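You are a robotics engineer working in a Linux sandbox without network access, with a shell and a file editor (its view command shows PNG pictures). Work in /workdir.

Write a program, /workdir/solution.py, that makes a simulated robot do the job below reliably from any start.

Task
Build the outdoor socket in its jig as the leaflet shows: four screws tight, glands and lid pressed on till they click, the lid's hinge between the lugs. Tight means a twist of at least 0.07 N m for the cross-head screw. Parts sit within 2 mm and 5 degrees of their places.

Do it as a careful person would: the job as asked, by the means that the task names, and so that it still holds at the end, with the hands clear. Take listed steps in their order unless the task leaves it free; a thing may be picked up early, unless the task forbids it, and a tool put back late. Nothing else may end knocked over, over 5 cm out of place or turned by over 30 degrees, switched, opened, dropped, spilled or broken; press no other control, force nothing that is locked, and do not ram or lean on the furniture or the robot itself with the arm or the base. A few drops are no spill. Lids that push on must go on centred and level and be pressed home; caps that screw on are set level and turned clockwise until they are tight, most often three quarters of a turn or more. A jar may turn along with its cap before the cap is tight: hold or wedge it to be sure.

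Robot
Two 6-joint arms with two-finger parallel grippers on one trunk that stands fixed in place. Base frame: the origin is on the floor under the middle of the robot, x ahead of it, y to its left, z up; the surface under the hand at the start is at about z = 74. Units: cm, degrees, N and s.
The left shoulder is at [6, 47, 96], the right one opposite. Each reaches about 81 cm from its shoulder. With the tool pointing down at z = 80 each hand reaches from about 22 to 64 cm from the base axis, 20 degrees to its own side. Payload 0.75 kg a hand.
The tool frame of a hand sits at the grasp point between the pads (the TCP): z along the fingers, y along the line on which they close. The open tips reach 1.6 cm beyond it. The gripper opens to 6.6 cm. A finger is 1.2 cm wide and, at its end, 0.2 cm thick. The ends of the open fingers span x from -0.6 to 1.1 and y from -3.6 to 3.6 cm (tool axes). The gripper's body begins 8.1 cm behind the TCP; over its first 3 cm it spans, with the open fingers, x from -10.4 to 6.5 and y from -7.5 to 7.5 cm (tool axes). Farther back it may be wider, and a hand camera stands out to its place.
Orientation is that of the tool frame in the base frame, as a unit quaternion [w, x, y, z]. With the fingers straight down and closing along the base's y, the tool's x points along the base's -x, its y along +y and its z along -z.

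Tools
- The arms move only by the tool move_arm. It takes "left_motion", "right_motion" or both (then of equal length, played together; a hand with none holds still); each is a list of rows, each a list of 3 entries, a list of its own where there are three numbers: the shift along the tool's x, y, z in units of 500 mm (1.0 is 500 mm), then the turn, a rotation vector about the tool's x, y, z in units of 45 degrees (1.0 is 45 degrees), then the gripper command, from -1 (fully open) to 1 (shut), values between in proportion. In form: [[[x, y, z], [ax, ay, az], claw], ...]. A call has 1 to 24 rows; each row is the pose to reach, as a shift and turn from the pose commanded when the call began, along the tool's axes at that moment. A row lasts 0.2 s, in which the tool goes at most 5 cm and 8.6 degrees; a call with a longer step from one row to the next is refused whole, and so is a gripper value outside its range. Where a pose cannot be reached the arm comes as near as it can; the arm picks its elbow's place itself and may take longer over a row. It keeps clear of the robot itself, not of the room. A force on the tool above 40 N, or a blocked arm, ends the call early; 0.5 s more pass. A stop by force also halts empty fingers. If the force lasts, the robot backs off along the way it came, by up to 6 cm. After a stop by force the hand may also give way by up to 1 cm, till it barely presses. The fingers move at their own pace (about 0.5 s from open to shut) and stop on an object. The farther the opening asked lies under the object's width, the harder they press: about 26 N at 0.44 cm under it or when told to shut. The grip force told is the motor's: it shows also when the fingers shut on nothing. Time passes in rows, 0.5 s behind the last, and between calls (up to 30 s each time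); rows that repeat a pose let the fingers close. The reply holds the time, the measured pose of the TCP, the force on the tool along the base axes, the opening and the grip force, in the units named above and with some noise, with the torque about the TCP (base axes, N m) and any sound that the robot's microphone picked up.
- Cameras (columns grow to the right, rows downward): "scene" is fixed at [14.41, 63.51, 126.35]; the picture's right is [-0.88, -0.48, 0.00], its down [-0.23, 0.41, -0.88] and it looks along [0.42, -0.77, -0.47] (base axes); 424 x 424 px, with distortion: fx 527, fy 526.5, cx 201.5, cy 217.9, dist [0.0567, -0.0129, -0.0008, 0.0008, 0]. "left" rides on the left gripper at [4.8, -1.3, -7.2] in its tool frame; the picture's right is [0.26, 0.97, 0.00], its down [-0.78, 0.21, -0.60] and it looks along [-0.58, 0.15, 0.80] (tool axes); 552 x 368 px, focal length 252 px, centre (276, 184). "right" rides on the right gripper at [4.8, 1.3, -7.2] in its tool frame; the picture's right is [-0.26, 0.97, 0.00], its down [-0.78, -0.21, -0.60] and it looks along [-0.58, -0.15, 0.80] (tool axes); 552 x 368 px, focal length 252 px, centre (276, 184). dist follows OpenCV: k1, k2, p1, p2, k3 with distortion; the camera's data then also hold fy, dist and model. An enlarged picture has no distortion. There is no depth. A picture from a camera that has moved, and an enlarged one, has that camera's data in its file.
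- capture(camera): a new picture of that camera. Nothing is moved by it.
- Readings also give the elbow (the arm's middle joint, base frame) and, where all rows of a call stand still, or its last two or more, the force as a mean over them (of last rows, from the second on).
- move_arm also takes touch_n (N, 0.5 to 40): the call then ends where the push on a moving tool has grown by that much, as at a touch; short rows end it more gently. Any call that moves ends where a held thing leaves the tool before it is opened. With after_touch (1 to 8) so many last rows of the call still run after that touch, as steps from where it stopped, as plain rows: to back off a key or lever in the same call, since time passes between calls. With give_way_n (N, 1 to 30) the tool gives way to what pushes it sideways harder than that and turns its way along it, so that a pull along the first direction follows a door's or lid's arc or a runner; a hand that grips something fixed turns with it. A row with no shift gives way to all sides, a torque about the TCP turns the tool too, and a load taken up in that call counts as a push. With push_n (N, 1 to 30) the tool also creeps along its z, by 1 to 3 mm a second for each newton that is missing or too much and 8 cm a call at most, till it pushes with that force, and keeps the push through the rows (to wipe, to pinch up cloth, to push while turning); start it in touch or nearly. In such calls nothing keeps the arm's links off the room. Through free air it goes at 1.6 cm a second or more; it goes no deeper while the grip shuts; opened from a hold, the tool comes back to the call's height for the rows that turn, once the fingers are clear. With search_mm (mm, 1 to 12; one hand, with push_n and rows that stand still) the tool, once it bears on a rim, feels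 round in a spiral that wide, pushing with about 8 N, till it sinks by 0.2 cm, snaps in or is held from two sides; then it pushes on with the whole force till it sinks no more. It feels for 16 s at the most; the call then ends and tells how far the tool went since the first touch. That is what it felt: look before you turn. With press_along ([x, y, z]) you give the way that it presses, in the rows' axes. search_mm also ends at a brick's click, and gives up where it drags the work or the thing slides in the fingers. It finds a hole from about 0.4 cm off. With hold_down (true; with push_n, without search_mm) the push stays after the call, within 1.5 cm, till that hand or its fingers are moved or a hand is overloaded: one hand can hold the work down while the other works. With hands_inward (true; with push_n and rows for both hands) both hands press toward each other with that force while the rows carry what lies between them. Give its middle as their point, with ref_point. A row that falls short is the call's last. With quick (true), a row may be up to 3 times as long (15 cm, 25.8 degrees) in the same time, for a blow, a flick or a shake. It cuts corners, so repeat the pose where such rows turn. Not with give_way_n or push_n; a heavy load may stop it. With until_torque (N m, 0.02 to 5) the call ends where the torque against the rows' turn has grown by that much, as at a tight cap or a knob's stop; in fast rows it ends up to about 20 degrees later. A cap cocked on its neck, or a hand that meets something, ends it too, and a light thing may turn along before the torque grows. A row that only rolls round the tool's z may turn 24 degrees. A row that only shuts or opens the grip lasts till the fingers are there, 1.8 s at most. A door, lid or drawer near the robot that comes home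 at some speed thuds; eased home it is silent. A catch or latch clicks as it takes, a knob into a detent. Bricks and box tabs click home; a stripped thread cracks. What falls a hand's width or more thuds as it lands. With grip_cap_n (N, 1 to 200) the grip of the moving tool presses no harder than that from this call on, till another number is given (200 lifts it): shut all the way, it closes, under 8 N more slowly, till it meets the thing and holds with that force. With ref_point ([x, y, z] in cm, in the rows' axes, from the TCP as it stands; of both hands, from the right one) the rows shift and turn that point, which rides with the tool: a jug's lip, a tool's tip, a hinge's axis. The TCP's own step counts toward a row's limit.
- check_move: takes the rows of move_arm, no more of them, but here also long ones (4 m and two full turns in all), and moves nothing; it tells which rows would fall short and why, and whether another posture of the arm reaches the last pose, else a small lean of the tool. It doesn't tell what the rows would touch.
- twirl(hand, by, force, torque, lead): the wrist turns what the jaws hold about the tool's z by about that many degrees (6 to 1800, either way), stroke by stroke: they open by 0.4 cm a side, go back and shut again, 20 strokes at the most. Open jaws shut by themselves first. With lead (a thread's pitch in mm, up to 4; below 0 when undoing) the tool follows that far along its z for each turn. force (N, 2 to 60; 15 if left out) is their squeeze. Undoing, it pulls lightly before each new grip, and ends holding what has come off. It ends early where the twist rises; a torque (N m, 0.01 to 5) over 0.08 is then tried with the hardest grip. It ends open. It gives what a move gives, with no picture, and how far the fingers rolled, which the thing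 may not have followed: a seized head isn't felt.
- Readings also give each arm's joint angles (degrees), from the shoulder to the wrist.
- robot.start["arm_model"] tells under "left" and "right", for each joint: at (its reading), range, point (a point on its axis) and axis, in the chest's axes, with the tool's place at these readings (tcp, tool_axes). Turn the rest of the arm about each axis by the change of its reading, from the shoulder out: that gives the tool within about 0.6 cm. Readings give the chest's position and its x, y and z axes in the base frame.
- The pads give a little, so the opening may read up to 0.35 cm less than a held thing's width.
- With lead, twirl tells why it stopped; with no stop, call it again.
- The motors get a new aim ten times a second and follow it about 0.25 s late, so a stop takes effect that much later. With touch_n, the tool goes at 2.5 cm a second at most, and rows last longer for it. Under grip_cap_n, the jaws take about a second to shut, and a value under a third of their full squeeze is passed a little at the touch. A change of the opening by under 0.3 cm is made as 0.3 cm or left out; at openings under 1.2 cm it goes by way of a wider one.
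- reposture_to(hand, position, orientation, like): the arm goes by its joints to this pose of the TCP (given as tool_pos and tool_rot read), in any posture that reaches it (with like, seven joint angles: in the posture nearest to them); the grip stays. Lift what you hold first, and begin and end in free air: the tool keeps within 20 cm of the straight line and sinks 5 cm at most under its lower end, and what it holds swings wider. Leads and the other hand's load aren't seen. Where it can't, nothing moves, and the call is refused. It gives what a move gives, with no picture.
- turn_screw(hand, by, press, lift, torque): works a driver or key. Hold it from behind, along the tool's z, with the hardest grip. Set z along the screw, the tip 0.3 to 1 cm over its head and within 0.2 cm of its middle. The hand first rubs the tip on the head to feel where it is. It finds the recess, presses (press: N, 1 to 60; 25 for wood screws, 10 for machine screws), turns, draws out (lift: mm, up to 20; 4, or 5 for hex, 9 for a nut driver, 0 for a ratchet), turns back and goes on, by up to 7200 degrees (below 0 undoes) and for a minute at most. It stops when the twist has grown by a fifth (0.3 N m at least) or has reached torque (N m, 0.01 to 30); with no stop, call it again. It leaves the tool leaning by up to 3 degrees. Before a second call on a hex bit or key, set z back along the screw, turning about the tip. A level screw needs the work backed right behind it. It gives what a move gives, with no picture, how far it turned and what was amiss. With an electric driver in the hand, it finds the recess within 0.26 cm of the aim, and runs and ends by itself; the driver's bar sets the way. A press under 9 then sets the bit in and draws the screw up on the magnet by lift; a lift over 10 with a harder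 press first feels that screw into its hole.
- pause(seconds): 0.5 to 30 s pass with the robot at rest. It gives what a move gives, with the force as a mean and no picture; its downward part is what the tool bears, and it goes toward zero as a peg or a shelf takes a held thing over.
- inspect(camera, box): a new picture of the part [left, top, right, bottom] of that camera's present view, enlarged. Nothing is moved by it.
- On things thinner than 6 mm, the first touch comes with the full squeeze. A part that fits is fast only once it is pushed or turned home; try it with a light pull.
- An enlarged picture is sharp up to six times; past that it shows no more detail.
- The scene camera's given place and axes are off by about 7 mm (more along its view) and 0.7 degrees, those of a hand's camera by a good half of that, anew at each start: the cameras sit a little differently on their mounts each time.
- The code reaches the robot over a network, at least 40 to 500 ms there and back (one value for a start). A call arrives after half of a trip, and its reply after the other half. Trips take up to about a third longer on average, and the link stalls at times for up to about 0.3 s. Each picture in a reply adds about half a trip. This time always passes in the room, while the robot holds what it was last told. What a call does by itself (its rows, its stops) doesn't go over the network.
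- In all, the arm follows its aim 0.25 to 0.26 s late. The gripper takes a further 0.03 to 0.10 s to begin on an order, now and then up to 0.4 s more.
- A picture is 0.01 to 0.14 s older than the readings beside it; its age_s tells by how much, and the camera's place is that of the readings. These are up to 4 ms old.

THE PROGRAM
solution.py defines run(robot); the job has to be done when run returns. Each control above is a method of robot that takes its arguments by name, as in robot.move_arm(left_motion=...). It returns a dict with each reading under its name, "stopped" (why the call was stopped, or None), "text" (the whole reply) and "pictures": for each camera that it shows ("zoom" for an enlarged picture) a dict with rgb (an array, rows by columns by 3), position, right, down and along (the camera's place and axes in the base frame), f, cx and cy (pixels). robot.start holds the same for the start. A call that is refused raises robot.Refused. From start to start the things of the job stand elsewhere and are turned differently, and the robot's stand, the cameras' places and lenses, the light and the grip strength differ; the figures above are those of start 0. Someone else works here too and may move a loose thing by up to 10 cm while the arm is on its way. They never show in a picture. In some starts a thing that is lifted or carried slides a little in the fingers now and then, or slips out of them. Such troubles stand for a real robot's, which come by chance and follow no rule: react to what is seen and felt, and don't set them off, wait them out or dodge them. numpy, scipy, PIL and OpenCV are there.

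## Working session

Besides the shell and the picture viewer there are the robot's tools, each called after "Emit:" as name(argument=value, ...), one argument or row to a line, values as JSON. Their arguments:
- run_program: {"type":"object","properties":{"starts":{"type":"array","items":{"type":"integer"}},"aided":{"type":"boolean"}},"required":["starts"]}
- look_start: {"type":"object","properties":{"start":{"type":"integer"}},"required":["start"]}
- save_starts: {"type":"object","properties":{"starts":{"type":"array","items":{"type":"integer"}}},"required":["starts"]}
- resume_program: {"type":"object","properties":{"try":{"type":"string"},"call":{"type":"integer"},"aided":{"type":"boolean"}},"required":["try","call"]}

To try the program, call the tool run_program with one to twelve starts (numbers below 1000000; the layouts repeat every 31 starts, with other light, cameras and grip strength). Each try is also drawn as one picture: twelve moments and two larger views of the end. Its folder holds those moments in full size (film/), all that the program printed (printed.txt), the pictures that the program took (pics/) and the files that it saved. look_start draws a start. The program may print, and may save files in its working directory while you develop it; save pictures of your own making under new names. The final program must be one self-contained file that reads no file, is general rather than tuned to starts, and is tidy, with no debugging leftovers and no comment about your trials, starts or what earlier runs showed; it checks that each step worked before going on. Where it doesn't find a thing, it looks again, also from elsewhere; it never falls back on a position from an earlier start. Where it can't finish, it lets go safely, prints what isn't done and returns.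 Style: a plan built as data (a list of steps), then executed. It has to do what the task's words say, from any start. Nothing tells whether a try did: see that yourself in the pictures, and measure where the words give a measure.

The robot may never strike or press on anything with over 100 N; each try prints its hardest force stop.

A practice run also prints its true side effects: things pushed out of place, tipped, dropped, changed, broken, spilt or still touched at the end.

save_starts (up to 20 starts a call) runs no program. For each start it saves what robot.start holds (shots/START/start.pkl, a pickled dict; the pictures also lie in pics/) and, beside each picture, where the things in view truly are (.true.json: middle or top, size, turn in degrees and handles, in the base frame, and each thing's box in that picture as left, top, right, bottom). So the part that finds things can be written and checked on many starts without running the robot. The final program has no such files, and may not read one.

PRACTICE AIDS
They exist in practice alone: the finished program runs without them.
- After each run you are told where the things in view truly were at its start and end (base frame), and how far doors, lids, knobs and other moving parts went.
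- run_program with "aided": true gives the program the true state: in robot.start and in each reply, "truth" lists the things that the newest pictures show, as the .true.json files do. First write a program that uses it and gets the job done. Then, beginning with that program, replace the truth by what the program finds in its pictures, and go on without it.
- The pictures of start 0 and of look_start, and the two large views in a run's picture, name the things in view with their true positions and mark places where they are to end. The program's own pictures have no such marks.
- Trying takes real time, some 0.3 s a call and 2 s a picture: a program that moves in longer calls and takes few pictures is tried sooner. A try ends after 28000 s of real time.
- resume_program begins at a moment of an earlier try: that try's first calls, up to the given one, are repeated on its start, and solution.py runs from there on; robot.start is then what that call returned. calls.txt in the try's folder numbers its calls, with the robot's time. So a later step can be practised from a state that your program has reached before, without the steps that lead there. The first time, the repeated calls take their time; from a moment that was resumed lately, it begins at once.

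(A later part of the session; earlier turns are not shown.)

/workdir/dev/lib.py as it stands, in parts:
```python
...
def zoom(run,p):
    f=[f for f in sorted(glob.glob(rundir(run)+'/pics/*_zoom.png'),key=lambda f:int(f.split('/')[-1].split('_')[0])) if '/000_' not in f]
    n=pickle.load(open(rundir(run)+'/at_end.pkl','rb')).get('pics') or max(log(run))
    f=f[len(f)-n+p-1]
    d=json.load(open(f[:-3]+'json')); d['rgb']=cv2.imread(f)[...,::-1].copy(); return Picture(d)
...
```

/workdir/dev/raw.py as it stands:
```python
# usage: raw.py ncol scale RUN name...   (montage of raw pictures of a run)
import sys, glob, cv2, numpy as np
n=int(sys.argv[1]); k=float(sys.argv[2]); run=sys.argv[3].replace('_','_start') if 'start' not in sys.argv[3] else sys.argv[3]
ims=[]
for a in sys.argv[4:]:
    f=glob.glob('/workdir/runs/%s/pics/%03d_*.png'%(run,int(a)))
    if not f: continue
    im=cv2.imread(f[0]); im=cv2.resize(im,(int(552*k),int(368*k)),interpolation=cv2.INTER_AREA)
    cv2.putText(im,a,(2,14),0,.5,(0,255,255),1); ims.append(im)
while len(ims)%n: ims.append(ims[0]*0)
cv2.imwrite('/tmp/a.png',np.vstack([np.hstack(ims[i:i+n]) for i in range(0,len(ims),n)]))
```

View /tmp/a.png

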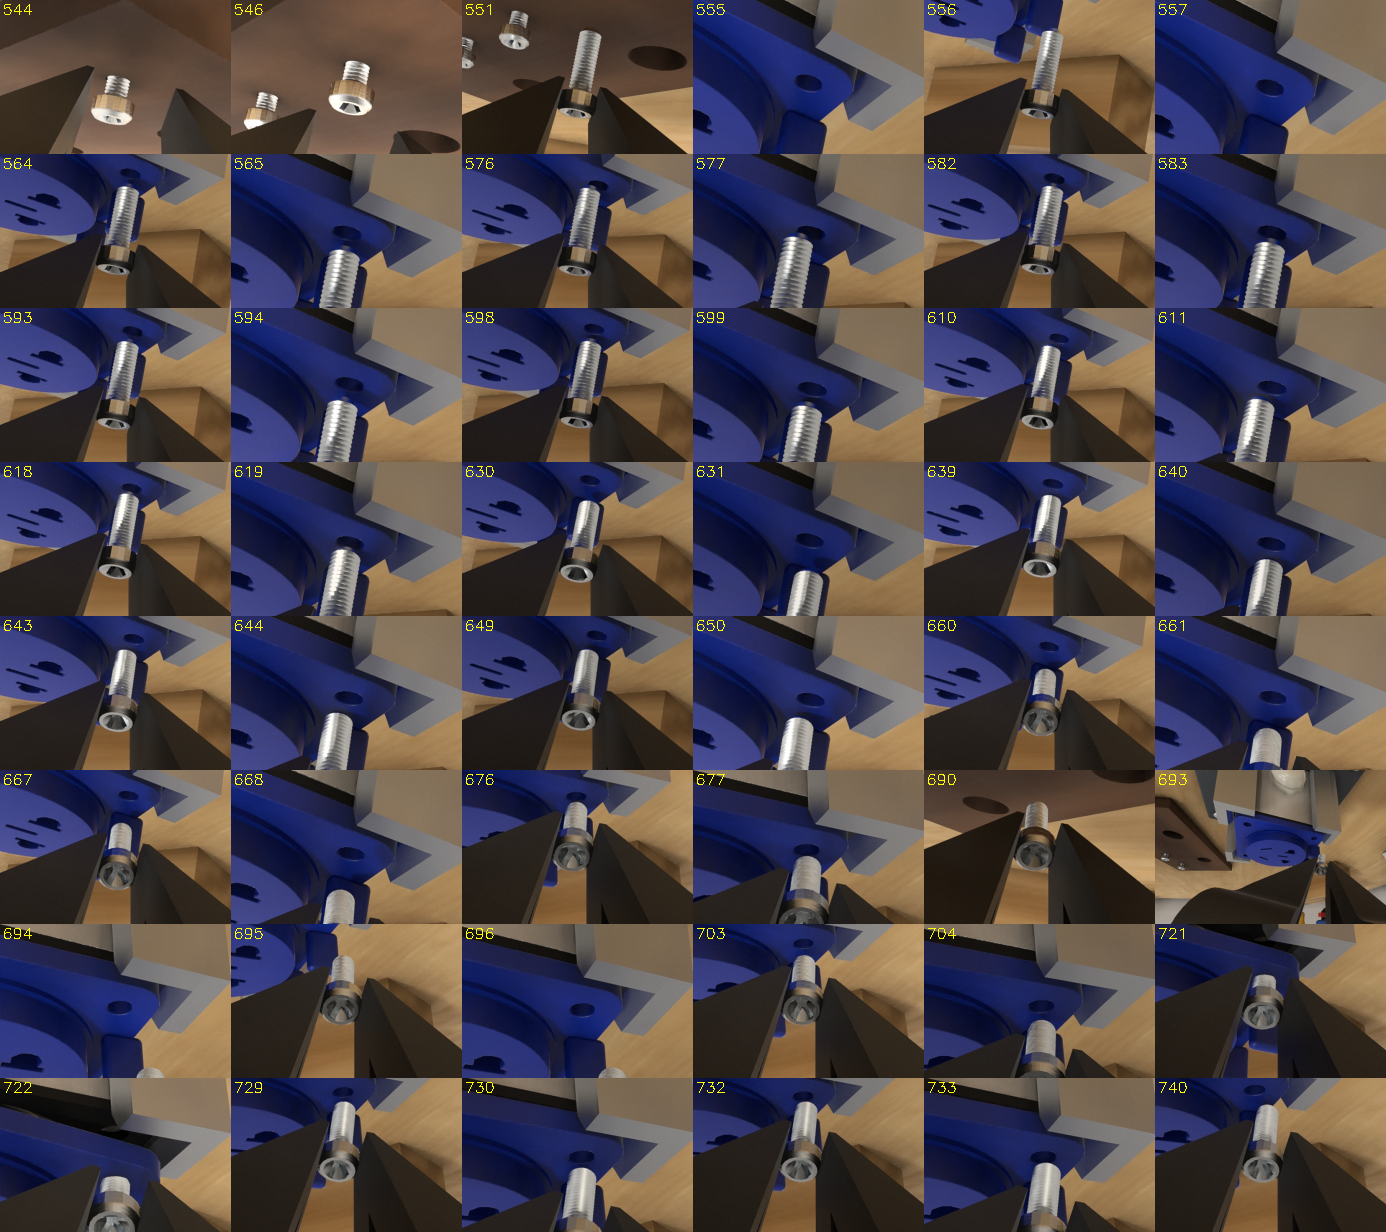

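```bash
cd /workdir; python3 dev/raw.py 6 0.42 074_223 742 749 750 752 753 764 765 772 773 781 782 788 789 800 801 808 809 811 812 825 826 833 834 836 842 845 846 847 848 855 856 858 859 862 863 874 875 879 880 882 887 891
```

```text
(no output)
```

View /tmp/a.png

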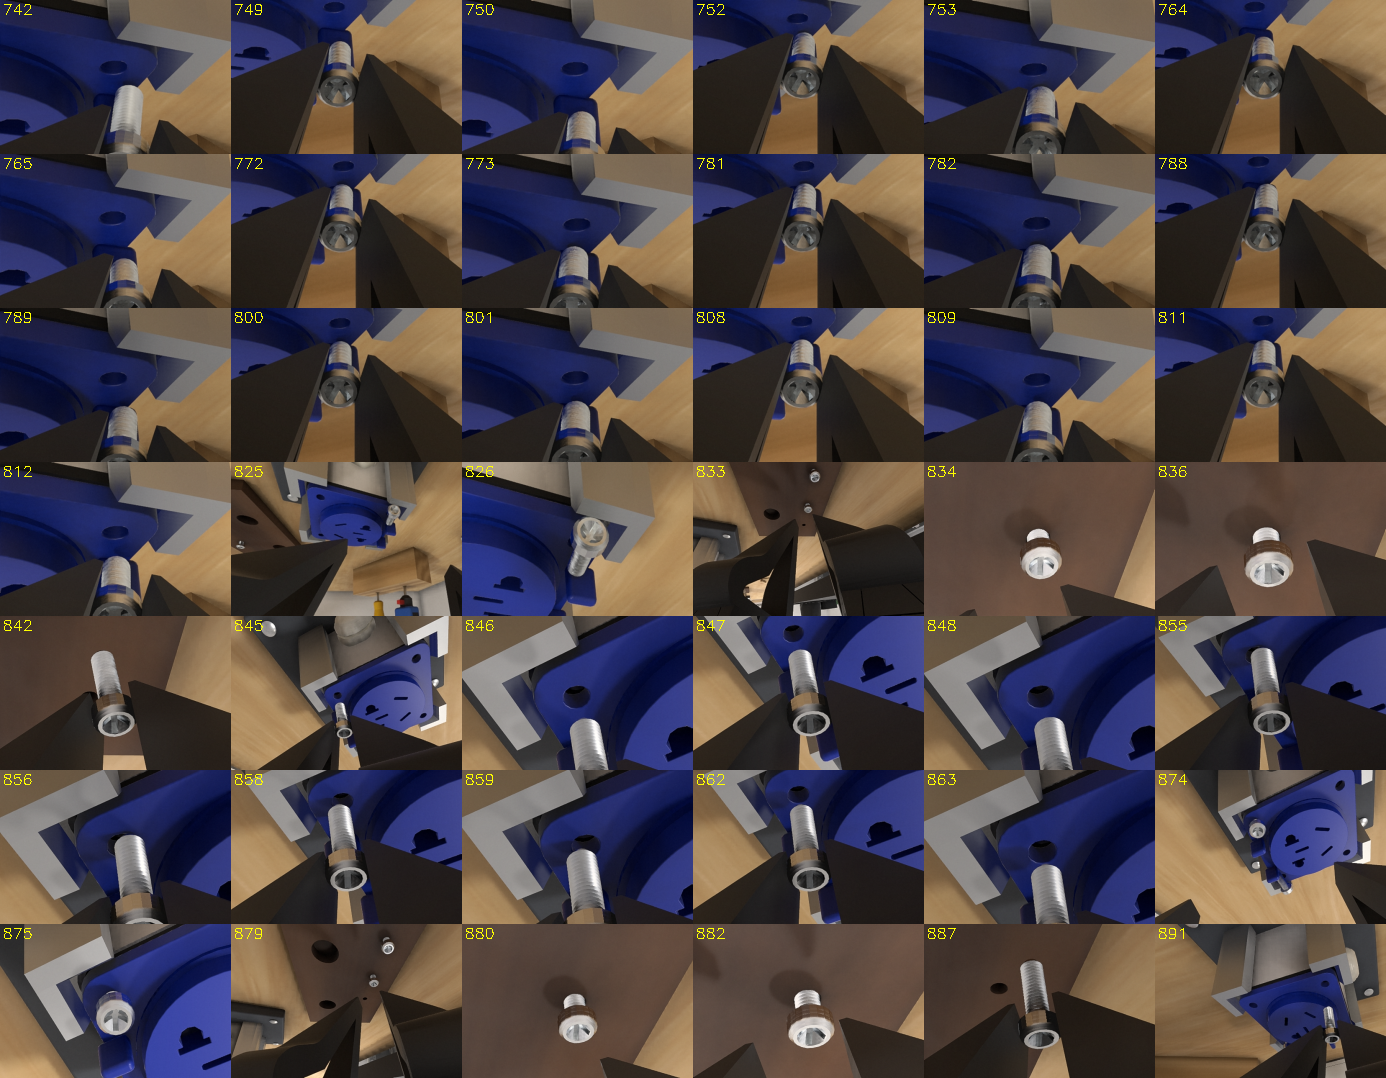

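```bash
cd /workdir; cat src/50_arm.py
```

```text
# ---------------------------------------------------------------- the arms

class Trouble(Exception):
    """A step did not go as it should."""


class Slipped(Trouble):
    """What the hand held has left it."""


OPEN = 6.6
TIP = np.array([0.375, 0, 1.6])          # between the fingers' ends, in the tool's frame
TOOL_AXES = np.array([[0.0, 0, 1], [0, 1, 0], [-1, 0, 0]])
# Joints: heading, upper arm's pitch, elbow's bend, forearm's roll, wrist's pitch, wrist's roll.
JOINT_LOW = np.array([-170, -175, 5, -175, -100, -175.0])
JOINT_HIGH = np.array([170, -9.2, 140, 175, 121, 175.0])
MARGINS = np.array([1, 1, 3, 2, 1, 2])                       # how much room to its limits each needs
EASY = np.array([0, -60, 60, 0, 60, 0.0])
FRICTION = np.array([0.35, 0.72, 0.5, 0.15, 0.2, 0.25])      # half of each joint's dead band
SAG = np.array([0, 0.65, -0.25, 0, 0.35, 0])                 # where each rests, from its aim
STIFFNESS = np.array([125.0, 440, 390, 100, 200, 60])        # N cm per degree
# How far the readings may be off: for each joint, for the shoulder's place, and for what is left over at the tool.
ERRORS = np.array([0.7, 0.6, 0.6, 2.0, 1.6, 2.5, 0.6, 0.6, 0.2, 0.06, 0.06, 0.06, 0.25, 0.25, 0.25])


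def about(axis, angle):
    c, s = math.cos(math.radians(angle)), math.sin(math.radians(angle))
    return np.array([[[1, 0, 0], [0, c, -s], [0, s, c]], [[c, 0, s], [0, 1, 0], [-s, 0, c]],
                     [[c, -s, 0], [s, c, 0], [0, 0, 1]]][axis])


class Arm:
    """One arm, steered by its joints so that their friction and softness can be made up for.

    The hand truly lies a little off the pose that the motors read.  A Kalman filter learns the
    `errors` behind that from what its camera sees.
    """

    def __init__(self, robot, side):
        self.robot, self.side = robot, side
        self.sign = 1 if side == 'right' else -1
        model = robot.start['arm_model'][side]
        points = np.array(model['point'])
        self.shoulder = points[1] + robot.start['chest position']
        self.upper, self.fore = norm(points[3] - points[1]), norm(points[5] - points[3])
        self.hand = norm(model['tcp'] - points[5])
        self.errors, self.covariance = np.zeros(len(ERRORS)), np.diag(ERRORS ** 2)
        self.held = self.grip = self.grasped = self.lifted = None
        self.heard = ''
        self.read(robot.start)
        self.lens = Picture(robot.start['pictures'][side])
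        self.camera = inv(self.reading) @ self.lens.T
        self.aim, self.sighted, self.claw = self.q.copy(), self.q, -1.0
        self.sag, self.way = SAG.copy(), np.zeros(6)

    # ---- kinematics

    def read(self, reply):
        w, x, y, z = reply[self.side + '_tool_rot']
        self.reading = pose(reply[self.side + '_tool_pos'], Rotation.from_quat([x, y, z, w]).as_matrix())
        wrist = np.array(reply[self.side + '_joint angles'][4:]) * (self.sign, 1, self.sign)
        self.q = min(self.postures(self.reading), key=lambda q: np.abs(wrap(q[3:] - wrist)).sum())
        self.width = reply[self.side + '_grip_width']
        self.force = np.array(reply.get(self.side + '_mean force', reply[self.side + '_wrist_force']))

    @property
    def T(self):
        return self.tool(self.q)

    def links(self, q):
        """The tool's pose as it would be read, and a point on each joint's axis with the axis."""
        base = about(2, q[0])
        elbow = self.shoulder + base @ about(1, q[1])[:, 0] * self.upper
        fore = base @ about(1, q[1] + q[2])
        wrist = elbow + fore[:, 0] * self.fore
        rolled = fore @ about(0, q[3])
        hand = rolled @ about(1, q[4]) @ about(0, q[5])
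        points = np.array([self.shoulder, self.shoulder, elbow, wrist, wrist, wrist])
        axes = np.array([Z, base[:, 1], base[:, 1], fore[:, 0], rolled[:, 1], hand[:, 0]])
        return pose(wrist + hand[:, 0] * self.hand, hand @ TOOL_AXES), points, axes

    def true_links(self, q):
        T, points, axes = self.links(q + self.errors[:6])
        return pose(self.errors[6:9]) @ T @ twist(self.errors[9:]), points + self.errors[6:9], axes

    def tool(self, q):
        return self.true_links(q)[0]

    def postures(self, reading):
        """The two sets of joint angles that give a reading, whether the joints allow them or not."""
        x, y, z = reading[:3, 3] - reading[:3, 2] * self.hand - self.shoulder
        c = (x * x + y * y + z * z - self.upper ** 2 - self.fore ** 2) / (2 * self.upper * self.fore)
        bend = math.acos(min(max(c, -1), 1))
        pitch = -math.atan2(z, math.hypot(x, y)) - math.atan2(
            self.fore * math.sin(bend), self.upper + self.fore * math.cos(bend))
        arm = [math.degrees(a) for a in (math.atan2(y, x), pitch, bend)]
        W = (about(2, arm[0]) @ about(1, arm[1] + arm[2])).T @ reading[:3, :3] @ TOOL_AXES.T
        a, b, c = np.degrees([math.atan2(W[1, 0], -W[2, 0]), math.acos(min(max(W[0, 0], -1), 1)),
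                              math.atan2(W[0, 1], W[0, 2])])
        return np.array([arm + [a, b, c], arm + [wrap(a + 180), -b, wrap(c + 180)]])

    def true_postures(self, T):
        return self.postures(pose(-self.errors[6:9]) @ T @ twist(-self.errors[9:])) - self.errors[:6]

    def solve(self, T, near=EASY, spare=0.0):
        """Joint angles for a tool pose, the wrist as near to `near` as may be; None if there are none."""
        both = self.true_postures(T)
        return min(both[self.leeway(both) > spare], key=lambda q: np.abs(q - near)[3:] @ (1, 1, 0.3), default=None)

    def nearest(self, T, q):
        """Joint angles near q for a tool pose, or None.  The hand leans a little about its fingers' ends if it must."""
        def miss(p):
            return untwist(inv(T @ pose(TIP)) @ self.tool(p) @ pose(TIP)) * (1, 1, 1, 0.03, 0.03, 0.03)

        found = self.solve(T, q)
        if found is None or np.abs(found - q).max() > 40:
            low, high = JOINT_LOW + 0.2 * MARGINS, JOINT_HIGH - 0.2 * MARGINS
            found = least_squares(lambda p: np.r_[miss(p), 0.002 * (p - q)],
                                  np.clip(q, low + 0.01, high - 0.01), bounds=(low, high)).x
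        return found if norm(miss(found)) < 0.3 else None

    def through(self, poses, spare=0.0):
        """Joint angles for tool poses that lie near each other, all with the wrist bent the same way, or None."""
        def strain(way):
            return np.abs(way[0] - EASY)[3:] @ (1, 1, 0.3) + 100 * max(3 - self.leeway(way).min(), 0)

        ways = np.stack([self.true_postures(T) for T in poses], 1)
        good = (self.leeway(ways).min(1) > spare) & (np.abs(ways - ways[:, :1]).max((1, 2)) < 45)
        return min(ways[good], key=strain, default=None)

    @staticmethod
    def leeway(q):
        return (np.minimum(q - JOINT_LOW, JOINT_HIGH - q) / MARGINS).min(-1)

    def line(self, T, step=1.0, q=None):
        """Joint angles along the straight way to a pose."""
        path = [self.q if q is None else q]
        start = self.tool(path[0])
        d = untwist(inv(start) @ T)
        count = int(np.ceil(max(norm(d[:3]) / step, norm(d[3:]) / (3 * step), 1e-3)))
        for k in range(1, count + 1):
            path.append(self.nearest(start @ twist(d * k / count), path[-1]))
            if path[-1] is None or np.abs(path[-1] - path[-2]).max() > 40:
                raise Trouble('the %s arm cannot go straight to where it should' % self.side)
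        return path[1:]

    def give(self, q, force, point):
        """How far the joints yield to a force that the tool exerts at a point of its frame."""
        T, points, axes = self.links(q)
        return np.sum(axes * np.cross(apply(T, point) - points, force), 1) / STIFFNESS

    @staticmethod
    def apart(a, b):
        return np.abs(a - b) @ (1, 1, 0.6, 0.3, 0.3, 0.2)

    def off(self, T, point=TIP):
        """From where a point of the tool would be at pose T to where it is."""
        return apply(self.T, point) - apply(T, point)

    # ---- errors of the readings

    def slopes(self, frame, q):
        """How each error shifts and turns a frame that rides with the tool, in that frame's own axes."""
        T, points, axes = self.true_links(q)
        turns = np.vstack([axes, np.zeros((6, 3)), T[:3, :3].T])
        shifts = np.radians(np.cross(turns, frame[:3, 3] - np.vstack([points, np.tile(T[:3, 3], (9, 1))])))
        shifts[6:12] = np.vstack([np.eye(3), T[:3, :3].T])
        return np.hstack([shifts @ frame[:3, :3], turns @ frame[:3, :3]]).T

    def doubt(self, frame, q=None):
        """Covariance of the pose in which the hand will find a frame of the room."""
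        H = self.slopes(frame, self.q if q is None else q)
        return H @ self.covariance @ H.T

    def age(self):
        """What is left over at the tool holds only near the posture in which it was seen."""
        kept = np.r_[np.full(9, 0.99995), np.full(6, 0.85 * math.exp(-self.apart(self.q, self.sighted) / 40))]
        self.covariance = self.covariance * np.outer(kept, kept) + np.diag((1 - kept ** 2) * ERRORS ** 2)
        self.errors, self.sighted = self.errors * kept, self.q

    def forget(self):
        self.covariance = self.covariance + np.diag(0.05 * ERRORS ** 2)

    def correct(self, seen, noise, known, loose, limit=60):
        """Learns from a thing that is `seen` in the tool's frame and `known` in the room, each with its covariance.

        Gives the thing's likeliest pose; None if the two differ by more than `limit` times their variance.
        """
        before, P = self.errors, self.covariance
        for _ in range(3):
            H = self.slopes(self.T @ seen, self.q)
            miss = untwist(inv(self.T @ seen) @ known) + H @ (self.errors - before)
            weight = inv(H @ P @ H.T + noise + loose)
            self.errors = before + P @ H.T @ weight @ miss
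        print('    chi %.1f' % (miss @ weight @ miss), miss.round(2), np.sqrt(np.diag(noise)).round(2), self.errors[:9].round(1))  # DEV
        if miss @ weight @ miss > limit:
            self.errors = before
            return None
        self.covariance = P - P @ H.T @ weight @ H @ P
        return known @ twist(-loose @ weight @ miss)

    # ---- moves

    def rows(self, aims):
        start = inv(self.links(self.aim)[0])
        steps = [untwist(start @ self.links(q)[0]) for q in aims]
        for last, d in zip(steps, steps[1:]):
            d[3:] = min(d[3:], d[3:] - 360 * unit(d[3:]), key=lambda turn: norm(turn - last[3:]))
        return {self.side + '_motion': [[(d[:3] / 50).tolist(), (d[3:] / 45).tolist(), float(self.claw)]
                                        for d in steps]}

    def allowed(self, path):
        """Whether the robot lets the arm along a path.  It is asked most closely where the wrist is nearly straight."""
        length = np.cumsum([1 + 40 / (abs(q[4]) + 4) for q in path])
        marks = np.unique(np.searchsorted(length, np.linspace(0, length[-1], 25)[1:]))
        return 'short' not in self.robot.check_move(**self.rows([path[k] for k in marks]))['text']

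    def send(self, aims, rest=1, **options):
        """Has the motors run through these joint angles.  Tells why they stopped early, if so."""
        path = [self.aim]
        for q in aims:
            for pieces in itertools.count(1):
                piece = [path[-1] + (q - path[-1]) * k / pieces for k in range(pieces + 1)]
                tools = [self.links(p)[0] for p in piece]
                steps = np.array([untwist(inv(a) @ b) for a, b in zip(tools, tools[1:])])
                if norm(steps[:, :3], axis=1).max() < 4.5 and norm(steps[:, 3:], axis=1).max() < 8:
                    break
            path += piece[1:]
        path = path[1:] + path[-1:] * rest
        for part in np.array_split(path, (len(path) + 23) // 24):
            reply = self.robot.move_arm(**self.rows(part), **options)
            self.read(reply)
            self.aim = part[-1].copy()
            self.heard += reply['text']
            if reply['stopped']:
                self.aim = self.q.copy()
            if self.held and self.width < max(self.grasped - 0.6, self.grasped / 2):
                lost, self.held = self.held, None
                lost.T = self.T @ self.grip
                lost.lose(fallen=True)
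                raise Slipped('the %s slipped out of the fingers' % lost.name)
            if reply['stopped']:
                return reply['stopped']
            if 'out of reach' in reply['text']:
                self.reset()
                raise Trouble('the %s arm fell short of a pose' % self.side)
        return None

    def reset(self):
        """Makes the pose that is commanded the one that is read."""
        x, y, z, w = Rotation.from_matrix(self.reading[:3, :3]).as_quat()
        self.aim = self.q.copy()
        with contextlib.suppress(self.robot.Refused):
            self.read(self.robot.reposture_to(hand=self.side, position=self.reading[:3, 3].tolist(),
                                              orientation=[w, x, y, z]))

    def follow(self, path, learn=0.6, rest=1, **options):
        """Runs the joints along a path, each aimed ahead by its friction and its sag."""
        start, last, aims = self.q, self.q, []
        way = np.where(np.abs(path[-1] - start) > 0.05, np.sign(path[-1] - start), 0)
        for k, q in enumerate(path):
            moving = np.abs(q - last) > 0.25
            way = np.where(moving, np.sign(q - last), way)
            last = np.where(moving, q, last)
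            aims += [p + way * FRICTION - self.sag for p in ([start, q] if k == 0 else [q])]
        stopped = self.send(aims, rest, **options)
        if not stopped:
            moved = np.abs(np.array(path) - start).max(0) > 0.3
            self.sag += learn * np.clip(self.q - path[-1], -1.5, 1.5) * moved
        self.way = way
        return stopped

    def go(self, T, step=1.0, **options):
        """Goes straight to a pose; more slowly where a load makes the arm trail so far that it counts as blocked."""
        for slowness in (1, 2, 4):
            stopped = self.follow(self.line(T, step / slowness), **options)
            if not stopped:
                return
            if 'blocked' not in stopped:
                break
        raise Trouble('the %s arm was stopped: %s' % (self.side, stopped))

    def settle(self, T, way=-Z, point=TIP, within=0.08, depth=0.2, tries=6):
        """Comes to rest at T with every joint last turned as it will turn when going on along `way`.

        Tells whether a point of the tool got to `within` of its place across that way, and to `depth` along it.
        """
        q = self.line(T)[-1]
        back = self.line(pose(-way * 0.7) @ T, q=q)[-1] - q
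        back = np.where(back < 0, -1, 1) * np.maximum(np.abs(back), 0.4)
        for attempt in range(tries):
            lead = self.line(self.tool(q + back))
            stopped = self.follow(lead + [q + back * k for k in (1, 0.65, 0.35, 0.15, 0)],
                                  learn=max(0.8 / (1 + attempt / 2), 0.3), rest=2)
            if stopped:
                raise Trouble('the %s arm was stopped: %s' % (self.side, stopped))
            if self.near(T, way, point, within, depth):
                return True
        return False

    def near(self, T, way, point, within, depth):
        off = self.off(T, point)
        return norm(np.cross(off, way)) < within and abs(off @ way) < depth

    def feel(self, T, way, beyond, point=TIP, force=3.0, step=0.2):
        """Steps along `way` to T and `beyond` till it meets that force.  Gives how far short of T it is."""
        short, free = -self.off(T, point) @ way, self.force
        for left in np.arange(short - step, -beyond - step, -step):
            q = self.line(pose(-way * left) @ T)[-1]
            self.way = np.where(np.abs(q - self.q) > 0.5, np.sign(q - self.q), self.way)
            stopped = self.send([q + self.way * FRICTION - self.sag], rest=2)
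            short = -self.off(T, point) @ way
            print('   feel left %.2f short %.2f' % (left, short), self.off(T, point).round(2), (self.force - free).round(1))  # DEV
            if stopped or (free - self.force) @ way > force or short - left > 0.6 + force / 12:
                break
        return short

    def wriggle(self, T, way, point, strokes, depth, tries=1):
        """Bears on toward T, beyond what the tool touches, to one side after another.

        With several `tries` for a stroke, each is aimed farther by what friction has held the tool back.
        Tells whether it got to `depth` of T.
        """
        lag = np.zeros(3)
        for stroke in strokes:
            for _ in range(tries):
                aim = pose(stroke + lag) @ T
                if self.solve(aim) is not None:
                    self.go(aim, learn=0, rest=2)
                off = self.off(T, point)
                print('   wriggle', np.round(stroke, 2), lag.round(2), off.round(2), self.force.round(1))  # DEV
                if -off @ way < depth:
                    return True
                miss = np.cross(way, np.cross(stroke - off, way))
                if tries > 1 and norm(miss) > 0.08:
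                    lag = np.clip(lag + np.clip(miss, -0.25, 0.25), -0.8, 0.8)
                else:
                    break
            lag = lag / 2
        return False

    def push(self, forces, point=TIP, T=None, rest=3):
        """Exerts these forces in turn at a point of the tool, which stays at T or where it is."""
        q = self.q if T is None else self.line(T)[-1]
        loads = [self.give(q, force, point) for force in forces]
        return self.send([q - self.sag + d + np.clip(2 * d, -0.7 * FRICTION, 0.7 * FRICTION) for d in loads], rest)

    def jaws(self, opening, squeeze=200):
        """Sets the opening; 0 shuts the fingers with at most that force."""
        self.claw = float(np.clip(1 - 2 * opening / OPEN, -1, 1))
        for _ in range(4):
            before = self.width
            self.send([self.aim], rest=4, grip_cap_n=squeeze)
            if abs(self.width - opening) < 0.15 or abs(self.width - before) < 0.05:
                break
```

```bash
cd /workdir; L=$(ls runs/074_start224/pics | grep png | sed 's/_zoom.png//' | sort -n | tail -18); python3 dev/raw.py 6 0.42 074_224 $L; cp /tmp/a.png /tmp/b.png; L=$(ls runs/074_start233/pics | grep png | sed 's/_zoom.png//' | sort -n | tail -54 | head -36); python3 dev/raw.py 6 0.42 074_233 $L; cat dev/lib.py | head -120
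```

```text
import glob,sys
sys.path.insert(0,'/workdir/dev')
from u import save,mont,load,truth
import pickle,json,time
import os
for _f in sorted(glob.glob('/workdir/src/*.py')):
    if os.path.basename(_f)<os.environ.get('UPTO','89'): exec(compile(open(_f).read(),_f,'exec'))
np.set_printoptions(suppress=True,linewidth=200,precision=3)
def picfile(run,i):
    f=glob.glob(f'/workdir/runs/{run:03d}_*/pics/{i:03d}_*.png')[0]
    d=json.load(open(f[:-3]+'json')); d['rgb']=cv2.imread(f)[...,::-1].copy(); return Picture(d)
def draw(pic,items,k=2,crop=True,gain=1.0):
    im=cv2.resize(np.clip(pic.rgb*float(gain),0,255).astype(np.uint8),None,fx=k,fy=k,interpolation=cv2.INTER_CUBIC); us=[]
    for i,(sh,T) in enumerate(items):
        o=Outline(pic,sh,T,[x for j,x in enumerate(items) if j!=i],3.0)
        if not len(o.P): continue
        u,n,off,w=o.search(pic,T,3); g=(w*np.exp(-.5*(off/1.)**2)).max(1)
        if i==0: us=u
        for p,q,sg in zip(u,g,o.signed):
            c=((0,255,0) if sg else (0,255,255)) if q>.3 else ((255,0,0) if sg else (255,0,255))
            x,y=np.round((p+.5)*k-.5).astype(int); im[max(y,0):y+2,max(x,0):x+2]=c
    if crop and len(us):
        a=np.maximum((us.min(0)-15)*k,0).astype(int); b=((us.max(0)+15)*k).astype(int); im=im[a[1]:b[1],a[0]:b[0]]
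    return im
def tune(make,par,free,obs,iters=6,widths=(3,1.5,1),step=0.01,verbose=True,prior=None):
    "obs: list of [pic,T,others]; refines poses and the shape's parameters together"
    for it in range(iters):
        wd=widths[min(it*len(widths)//iters,len(widths)-1)]
        sh=make(**par); H=np.eye(len(free))/0.3**2; b=np.zeros(len(free))
        shp=[make(**{**par,k:par[k]+step}) for k in free]; sc=[]
        from scipy.spatial import cKDTree
        for ob in obs:
            pic=ob[0]; f=refine(pic,sh,ob[1],ob[2],widths=(wd,),prior=prior); ob[1]=T=f.T; sc.append(f.score)
            o=Outline(pic,sh,T,ob[2],2.0); u,n,off,w=o.search(pic,T,int(2.5*wd+2))
            near=w*np.exp(-.5*(off/wd)**2); tot=near.sum(1); r=(near*off).sum(1)/np.maximum(tot,1e-9); W=tot/(tot+.25)
            J=o.slopes(pic,T,np.zeros(3)); K=[]
            for s2 in shp:
                o2=Outline(pic,s2,T,ob[2],2.0); u2,n2=o2.project(pic,T)
                dd,ii=cKDTree(np.c_[u2,n2*6]).query(np.c_[u,n*6])
                K.append(np.where(dd<2.5,np.sum((u2[ii]-u)*unit(n+n2[ii]),1)/step,0))
            K=np.array(K).T; A=(J.T*W)@J+(np.eye(6)*1e-3 if prior is None else prior); B=(J.T*W)@K; Ai=inv(A)
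            H+=(K.T*W)@K-B.T@Ai@B; b+=(K.T*W)@r-B.T@Ai@((J.T*W)@r)
        d=np.linalg.solve(H,b)
        for k,x in zip(free,d): par[k]+=float(np.clip(x,-.15,.15))
    if verbose: print({k:round(v,3) for k,v in par.items()},'\n sd',np.sqrt(np.diag(inv(H))),'\n scores',np.round(sc,2))
    return par
def rectify(pic,T,o,a,b,ra,rb,ppc=40,gain=1.,grid=1.):
    "plane o+a*s+b*t in the frame T (camera frame); s to the right, t upward"
    s=np.arange(ra[0],ra[1],1/ppc); t=np.arange(rb[1],rb[0],-1/ppc); S,Tt=np.meshgrid(s,t)
    u=pic.pixels(apply(T,np.array(o)+S[...,None]*np.array(a)+Tt[...,None]*np.array(b))).astype(np.float32)
    im=np.clip(cv2.remap(pic.rgb,u[...,0],u[...,1],cv2.INTER_CUBIC)*float(gain),0,255).astype(np.uint8)
    for x in np.arange(np.ceil(ra[0]/grid)*grid,ra[1],grid):
        i=int(round((x-ra[0])*ppc)); im[::4,min(i,im.shape[1]-1)]=(255,0,0) if abs(x)<1e-6 else (0,255,0); cv2.putText(im,f'{x:g}',(i+1,10),0,.35,(255,255,0))
    for y in np.arange(np.ceil(rb[0]/grid)*grid,rb[1],grid):
        j=int(round((rb[1]-y)*ppc)); im[min(j,im.shape[0]-1),::4]=(255,0,0) if abs(y)<1e-6 else (0,255,0); cv2.putText(im,f'{y:g}',(0,j-1),0,.35,(255,255,0))
    return im
def rundir(run): return sorted(glob.glob(f'/workdir/runs/{run}*'),key=len)[0]
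def zoom(run,p):
    f=[f for f in sorted(glob.glob(rundir(run)+'/pics/*_zoom.png'),key=lambda f:int(f.split('/')[-1].split('_')[0])) if '/000_' not in f]
    n=pickle.load(open(rundir(run)+'/at_end.pkl','rb')).get('pics') or max(log(run))
    f=f[len(f)-n+p-1]
    d=json.load(open(f[:-3]+'json')); d['rgb']=cv2.imread(f)[...,::-1].copy(); return Picture(d)
SH={'jig':'JIG','stand':'STAND','electric driver':'DRIVER','box':'BOX','insert':'INSERT','lid':'LID','gasket':'GASKET','terminal strip':'STRIP','right gland':'GLAND','left gland':'GLAND','tool block':'BLOCK','hole in the tool block':'BORE','gasket rest':'REST'}
def shape_of(n): return make_fingers(n) if not isinstance(n,str) else SCREW_HOLE if n=='screw hole' else SCREW if 'screw' in n else globals()[SH[n]]
def log(run): return {e['p']:e for e in pickle.load(open(rundir(run)+'/log.pkl','rb'))}
def ob(run,p):
    e=log(run)[p]; return [zoom(run,p),e['T'],[(shape_of(n),T) for n,T in e['others']]]
class Rb: pass
def bench(run,markname='end',cls=None):
    d=pickle.load(open(rundir(run)+'/at_%s.pkl'%markname,'rb')); r=Rb(); r.start=d['start']; r.n=0
    for v in r.start['pictures'].values(): v['rgb']=np.zeros((368,552,3),np.uint8)
    b=(cls or Job)(r)
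    for a,s in zip(b.arms,d['arms']):
        a.__dict__.update(s); a.held=None if s['held'] is None else b.things[s['held']]
    for t,s in zip(b.things,d['things']):
        t.__dict__.update(s); t.hold([(b.things[i],T) for i,T in s['holds']])
    return b
def stand_at(b,e):
    arm=getattr(b,e['side']); arm.errors,arm.covariance,arm.q,arm.camera=e['errors'].copy(),e['P'],e['q'],e['camera']
    arm.reading=arm.links(arm.q)[0]; return arm

def look_of(e):
    sh=shape_of(e['name']); H=e.get('holds',[])
    return Shape(sh.solids+[s.moved(T) for n,T in H for s in shape_of(n).solids],sh.marks+[s.moved(T) for n,T in H for s in shape_of(n).marks])
def why(b,part,poses,seated,arms=None,show=25):
    rows=[]
    for arm in arms or b.arms:
      for T in poses:
        for g in part.grips:
            drop,lift,op=(g.drop,part.lift,g.loose) if seated else (0,3.,g.opening)
            q=arm.solve(T@pose(Z*drop)@g.T,np.array([0,0,0,0,60,0]),spare=2)
            if q is None: continue
            ab=arm.solve(T@pose(Z*lift)@g.T,q,spare=2)
            B=b.balls(arm,q,op,False); gaps={t.name:round(float(b.room(B,[t],False)),2) for t in b.placed(part)}; gaps['table']=round(float(b.room(B,[],False)),2)
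            k=min(gaps,key=gaps.get)
            if gaps[k]>=gaps['table']: k='table/back'
            rows.append((min(gaps.values()),arm.side[0],g.lean,'F' if g.flipped else 'n',(T@g.T)[:3,2].round(2),(T@g.T)[:3,1].round(2),k,q.round(0),None if ab is None else round(np.abs(ab-q).max())))
    for r in sorted(rows,key=lambda r:-r[0])[:show]: print(*r)
```

View /tmp/b.png

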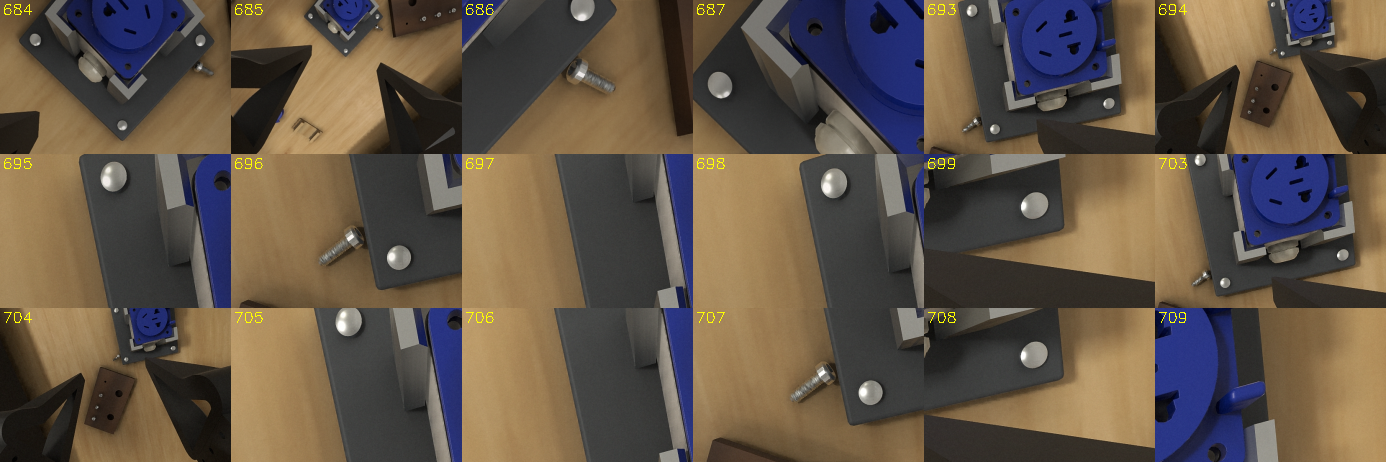

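View /tmp/a.png

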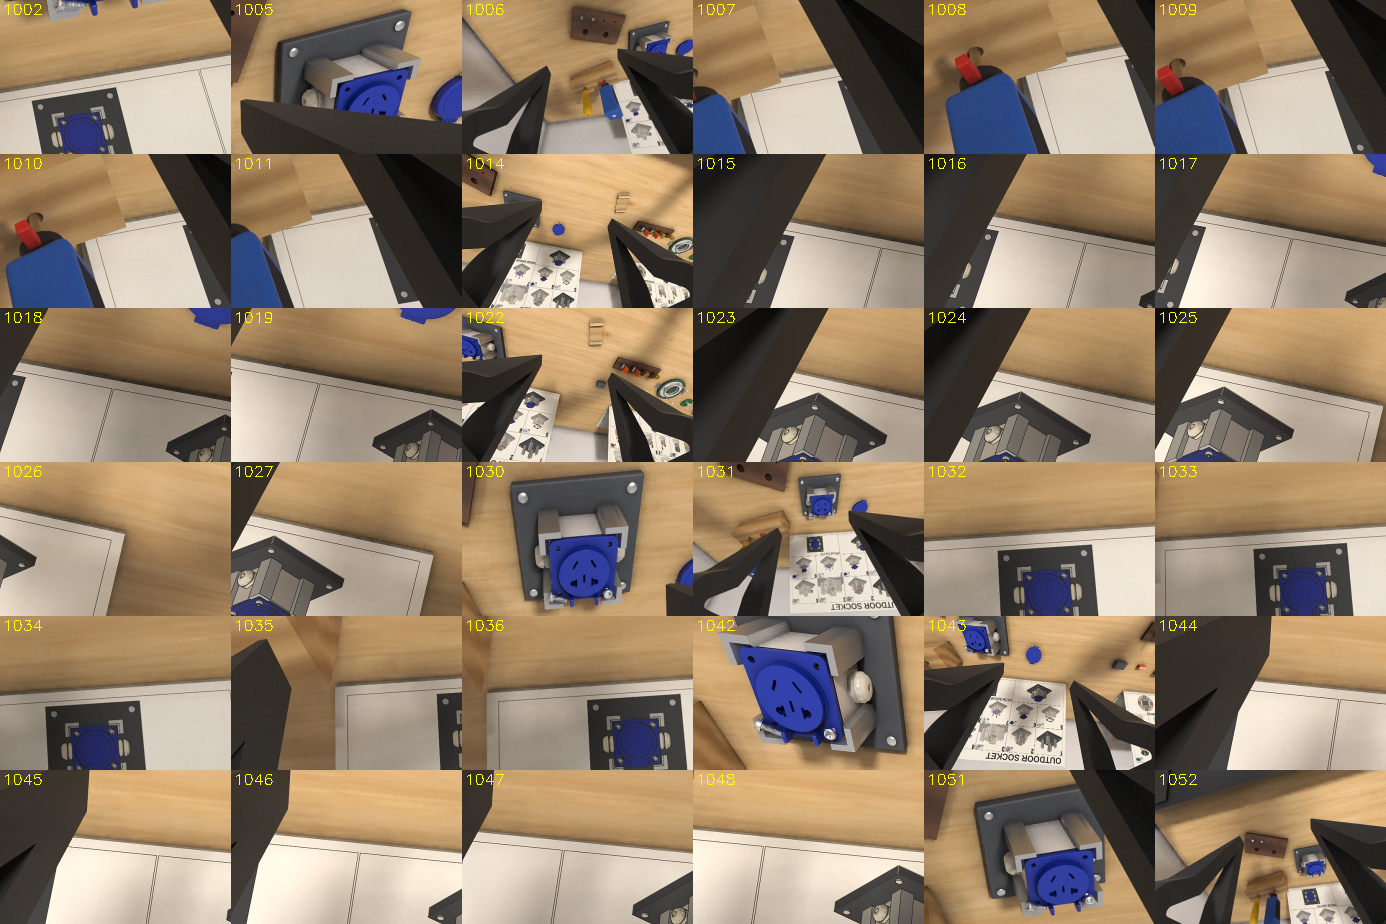

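```bash
cd /workdir; ls runs/074_start233/pics | grep png | sed 's/_zoom.png//' | sort -n | tr '\n' ' ' | cut -c500-2000; echo; L=$(ls runs/074_start233/pics | grep png | sed 's/_zoom.png//' | sort -n | awk '$1>560' | head -48); python3 dev/raw.py 6 0.42 074_233 $L; cat dev/screwstat.py; cat dev/tail.py | head -120
```

```text
2 484 497 499 506 510 511 514 515 516 517 522 523 538 539 546 547 549 551 557 560 561 562 563 571 572 574 575 585 586 591 592 604 605 610 611 613 619 622 623 624 625 630 631 651 652 655 656 659 660 663 664 665 666 667 668 669 670 675 676 677 678 679 680 681 682 685 686 687 688 689 690 691 692 695 696 697 698 699 700 701 702 706 707 708 709 710 711 712 715 716 717 718 719 720 721 724 725 726 727 728 729 730 732 737 738 739 740 741 742 743 744 747 748 749 750 751 752 753 754 759 760 761 762 763 764 765 766 769 770 771 772 773 774 775 776 781 783 787 789 793 797 798 799 800 801 802 803 807 808 809 810 811 812 813 817 818 819 820 821 822 823 826 827 828 829 830 831 832 836 837 838 839 840 841 842 846 847 848 849 850 851 852 856 857 858 860 861 862 863 870 871 872 873 874 875 879 880 881 882 883 884 885 888 889 890 891 892 893 897 898 899 900 901 902 910 915 916 917 918 919 920 923 924 925 926 927 928 931 932 933 934 935 936 939 940 941 943 944 945 948 949 950 951 952 953 954 958 959 960 961 962 963 967 968 969 970 971 972 973 979 980 981 982 984 985 988 989 990 991 992 993 996 997 998 999 1000 1001 1002 1005 1006 1007 1008 1009 1010 1011 1014 1015 1016 1017 1018 1019 1022 1023 1024 1025 1026 1027 1030 1031 1032 1033 1034 1035 1036 1042 1043 1044 1045 1046 1047 1048 1051 1052 1053 1054 1055 1056 1057 1062 1063 1064 1065 1066 1067 1070 1071 1072 1073 1074 1075 1076 

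import re,glob,sys,numpy as np,collections
rows=[];tries=collections.Counter();per={}
for f in sorted(glob.glob('runs/0*_start*/dev.txt')):
    run=int(f[5:8])
    if run<int(sys.argv[1]) or run>int(sys.argv[2]): continue
    step=None;seqs=collections.defaultdict(list);cur=None;lu=None
    for l in open(f):
        m=re.match(r'STEP (\d+)',l)
        if m: step=int(m[1]);cur=None;continue
        if step not in (9,10,11,12): continue
        if 'line up' in l:
            cur=None;lu=[float(x) for x in re.findall(r'-?\d+\.\d*',l)]
        m=re.match(r'\s+feel left (\S+) short (\S+) \[(.*?)\] \[(.*?)\]',l)
        if m and lu is not None:
            if cur is None:
                cur=[];seqs[step].append((lu,cur))
            cur.append([float(m[1]),float(m[2])]+[float(x) for x in m[3].split()][:2]+[float(m[4].split()[2])])
        if 'jaws' in l: lu=None;cur=None
    per[f[5:-8]]=[len(seqs[s]) for s in (9,10,11,12)]
    for s in seqs:
        tries[len(seqs[s])]+=1
        for k,(lu,c) in enumerate(seqs[s]):
            c=np.array(c);ok=c[:,1].min()<0.9
            i=np.argmax(c[:,1]<1.26) if (c[:,1]<1.26).any() else -1
            rows.append((k,ok,c[i,2],c[i,3],lu[0],lu[1]))
print(sorted(tries.items()))
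print({k:v for k,v in per.items() if max(v)>3})
r=np.array(rows,float);d=np.hypot(r[:,2],r[:,3]);f=r[:,0]<3
for a,b in zip([0,.04,.08,.12,.16,.2,.25],[.04,.08,.12,.16,.2,.25,9]):
    s=f&(d>=a)&(d<b);print(a,b,s.sum(),r[s,1].mean().round(2))
print('mean off',r[f,2:4].mean(0),r[f,2:4].std(0),'lineup',r[f,4:6].mean(0),r[f,4:6].std(0))
for k in range(8): s=r[:,0]==k;print(k,s.sum(),r[s,1].mean().round(2) if s.any() else '')

# ================================================================ DEV
import pickle, base64, zlib
np.set_printoptions(suppress=True, linewidth=200, precision=2)
import builtins
_out = open('dev.txt', 'w')
def print(*a, **k):
    builtins.print(*a, **k, file=_out, flush=True)
    if str(a[0]).startswith(('TROUBLE', 'ALL DONE', 'CRASH')): builtins.print(*a)
class Counted:
    def __init__(s, robot, n=0):
        s._r, s.n, s.pics, s.truth, s.clock = robot, n, 0, None, 0
        s.start = robot.start
    def __getattr__(s, k):
        f = getattr(s._r, k)
        if k == 'Refused': return f
        def g(**a):
            s.n += 1
            r = f(**a)
            if k == 'inspect': s.pics += 1
            s.truth = r.get('truth', s.truth); s.clock = r.get('clock', s.clock)
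            if k == 'check_move' and 'short' in r['text']: print('  [%d] CHECK' % s.n, r['text'][:400])
            if 'out of reach' in r['text']: print('  [%d] SHORT' % s.n, [l for l in r['text'].split('\n') if 'out of reach' in l])
            if r.get('stopped'): print('  [%d] STOPPED' % s.n, r['stopped'])
            for l in r['text'].split('\n'):
                if any(w in l.lower() for w in ('sound', 'snap', 'click', 'thud', 'crack', 'heard', 'microphone')): print('  [%d] ' % s.n, l[:200])
            return r
        return g
LOG = []
_match = Eyes.match
def _m(self, arm, pic, thing, guesses, reach, prior):
    fit = _match(self, arm, pic, thing, guesses, reach, prior)
    if pic.f > arm.lens.f * 1.001 or len(guesses) < 4:
        W = arm.T @ arm.camera @ fit.T; g = min(guesses, key=lambda g: norm(rotvec(inv(g) @ W)))
        print('  [%d p%d] %s sees %s %.2f n%d reach %.1f d' % (self.robot.n, self.robot.pics, arm.side[0], thing.name, fit.score, fit.count, reach), (W - g)[:3, 3], rotvec(W @ inv(g)).round(1))
        names = {id(t.shape): t.name for t in self.things}
        LOG.append(dict(n=self.robot.n, p=self.robot.pics, side=arm.side, name=thing.name, holds=[(h.name, T) for h, T in thing.holds], T=fit.T, score=fit.score, guesses=guesses, reach=reach, prior=prior,
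                        others=[(names.get(id(s), round(arm.width, 2)), T) for s, T in self.around(arm, thing, guesses[0])],
                        cam=arm.T @ arm.camera, camera=arm.camera, q=arm.q, truth=self.robot.truth, errors=arm.errors.copy(), P=arm.covariance, info=fit.info, count=fit.count, evidence=fit.evidence))
    return fit
Eyes.match = _m
def traced(cls, name, show):
    f = getattr(cls, name)
    def g(self, *a, **k):
        r = f(self, *a, **k); print('[%d] %s' % (self.robot.n, name), show(self, r, *a, **k)); return r
    setattr(cls, name, g)
traced(Driving, 'clearing', lambda s, r, a, p: (p.T[:3, 3], r))
traced(Hands, 'plan', lambda s, r, p, *a: r and (p.name, a[:1], r[0].side, round(math.degrees(math.acos(-(r[2] @ r[1].T)[2, 2]))), apply(r[1].T, TIP), 'F' if r[1].flipped else 'n', r[2][:2, 3], round(yaw_of(r[2])), (r[2] @ r[1].T)[:3, 2], r[3]))
traced(Hands, 'pick', lambda s, r, arm, p, g: (r, arm.width, None if not r else untwist(g.T @ arm.grip)))
traced(Arm, 'jaws', lambda s, r, o, *a: (o, s.width))
traced(Arm, 'settle', lambda s, r, T, *a, **k: (s.off(T), rotvec(s.T @ inv(T))))
SET = []
_follow = Arm.follow
def _f(self, path, learn=0.6, rest=1, **o):
    sag, q0 = self.sag.copy(), self.q
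    r = _follow(self, path, learn, rest, **o)
    if learn != 0.6: SET.append(dict(n=self.robot.n, side=self.side, path=path[-5:], q0=q0, q=self.q, sag=sag, way=self.way, off=self.off(self.tool(path[-1])), held=self.held and self.held.name))
    return r
Arm.follow = _f
def dump(b):
    idx = lambda t: None if t is None else b.things.index(t)
    return dict(n=b.robot.n, pics=b.robot.pics, start={k: v for k, v in b.robot.start.items()},
                arms=[{k: (idx(v) if k == 'held' else v) for k, v in a.__dict__.items() if k not in ('robot', 'lens')} for a in b.arms],
                things=[dict({k: v for k, v in t.__dict__.items() if k in ('T', 'fixed', 'height', 'done', 'fallen', 'last_seen', 'askew', 'losses')}, holds=[(idx(h), T) for h, T in t.holds]) for t in b.things],
                extra=getattr(b, 'extra', None), home=getattr(b, 'home', None))
def mark(b, name):
    d = dump(b); st = d['start'] = {k: v for k, v in d['start'].items() if k != 'truth'}
    st['pictures'] = {k: {kk: (vv[:1, :1] * 0 if kk == 'rgb' else vv) for kk, vv in v.items()} for k, v in st['pictures'].items()}
    pickle.dump(d, open('at_%s.pkl' % name, 'wb')); print('MARK', name, 'call', b.robot.n, 'clock', b.robot.clock)
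def begin(cls, robot, state):
    if state is None:
        b = cls(Counted(robot)); b.extra = None; return b
    d = pickle.loads(zlib.decompress(base64.b64decode(state)))
    r = Counted(robot, d['n']); r.start = d['start']
    for v in r.start['pictures'].values(): v['rgb'] = np.zeros((368, 552, 3), np.uint8)
    b = cls(r); b.extra = d['extra']; b.home = d.get('home')
    for a, s in zip(b.arms, d['arms']):
        a.__dict__.update(s); a.held = None if s['held'] is None else b.things[s['held']]
    for t, s in zip(b.things, d['things']):
        t.__dict__.update(s); t.hold([(b.things[i], T) for i, T in s['holds']])
    return b
def tru(b, name):
    for t in b.robot.truth or []:
        if name in t['name']: print('  TRUTH', t['name'], t['centre'], 'yaw', wrap(t.get('yaw', 0) + 90), 'tilt', t.get('tilt'))
def run(robot):
    b = begin(Job, robot, STATE)
    try: experiment(b)
    except Trouble as e: print('TROUBLE', e)
    except Exception:
        import traceback; print('CRASH', traceback.format_exc()[-700:])
    finally:
        pickle.dump(LOG, open('log.pkl', 'wb')); pickle.dump(SET, open('set.pkl', 'wb')); mark(b, 'end'); print(('.' * 99 + '\n') * 0, end='')
def again(f, *a, n=3):
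    for k in range(n):
        try: return f(*a)
        except Slipped as e: print('SLIP', e)
    raise Trouble('slips')
def near_truth(b, name, p):
    c=[t for t in b.robot.truth or [] if name in t['name']]
    if c:
        t=min(c,key=lambda x:norm(np.subtract(x['centre'][:2],p[:2]))); print('  TRUTH', t['name'], t.get('pivot',t['centre']), 'yaw', t.get('yaw',t.get('now')), 'tilt', t.get('tilt'), t.get('foot_top_z','')); return t
```

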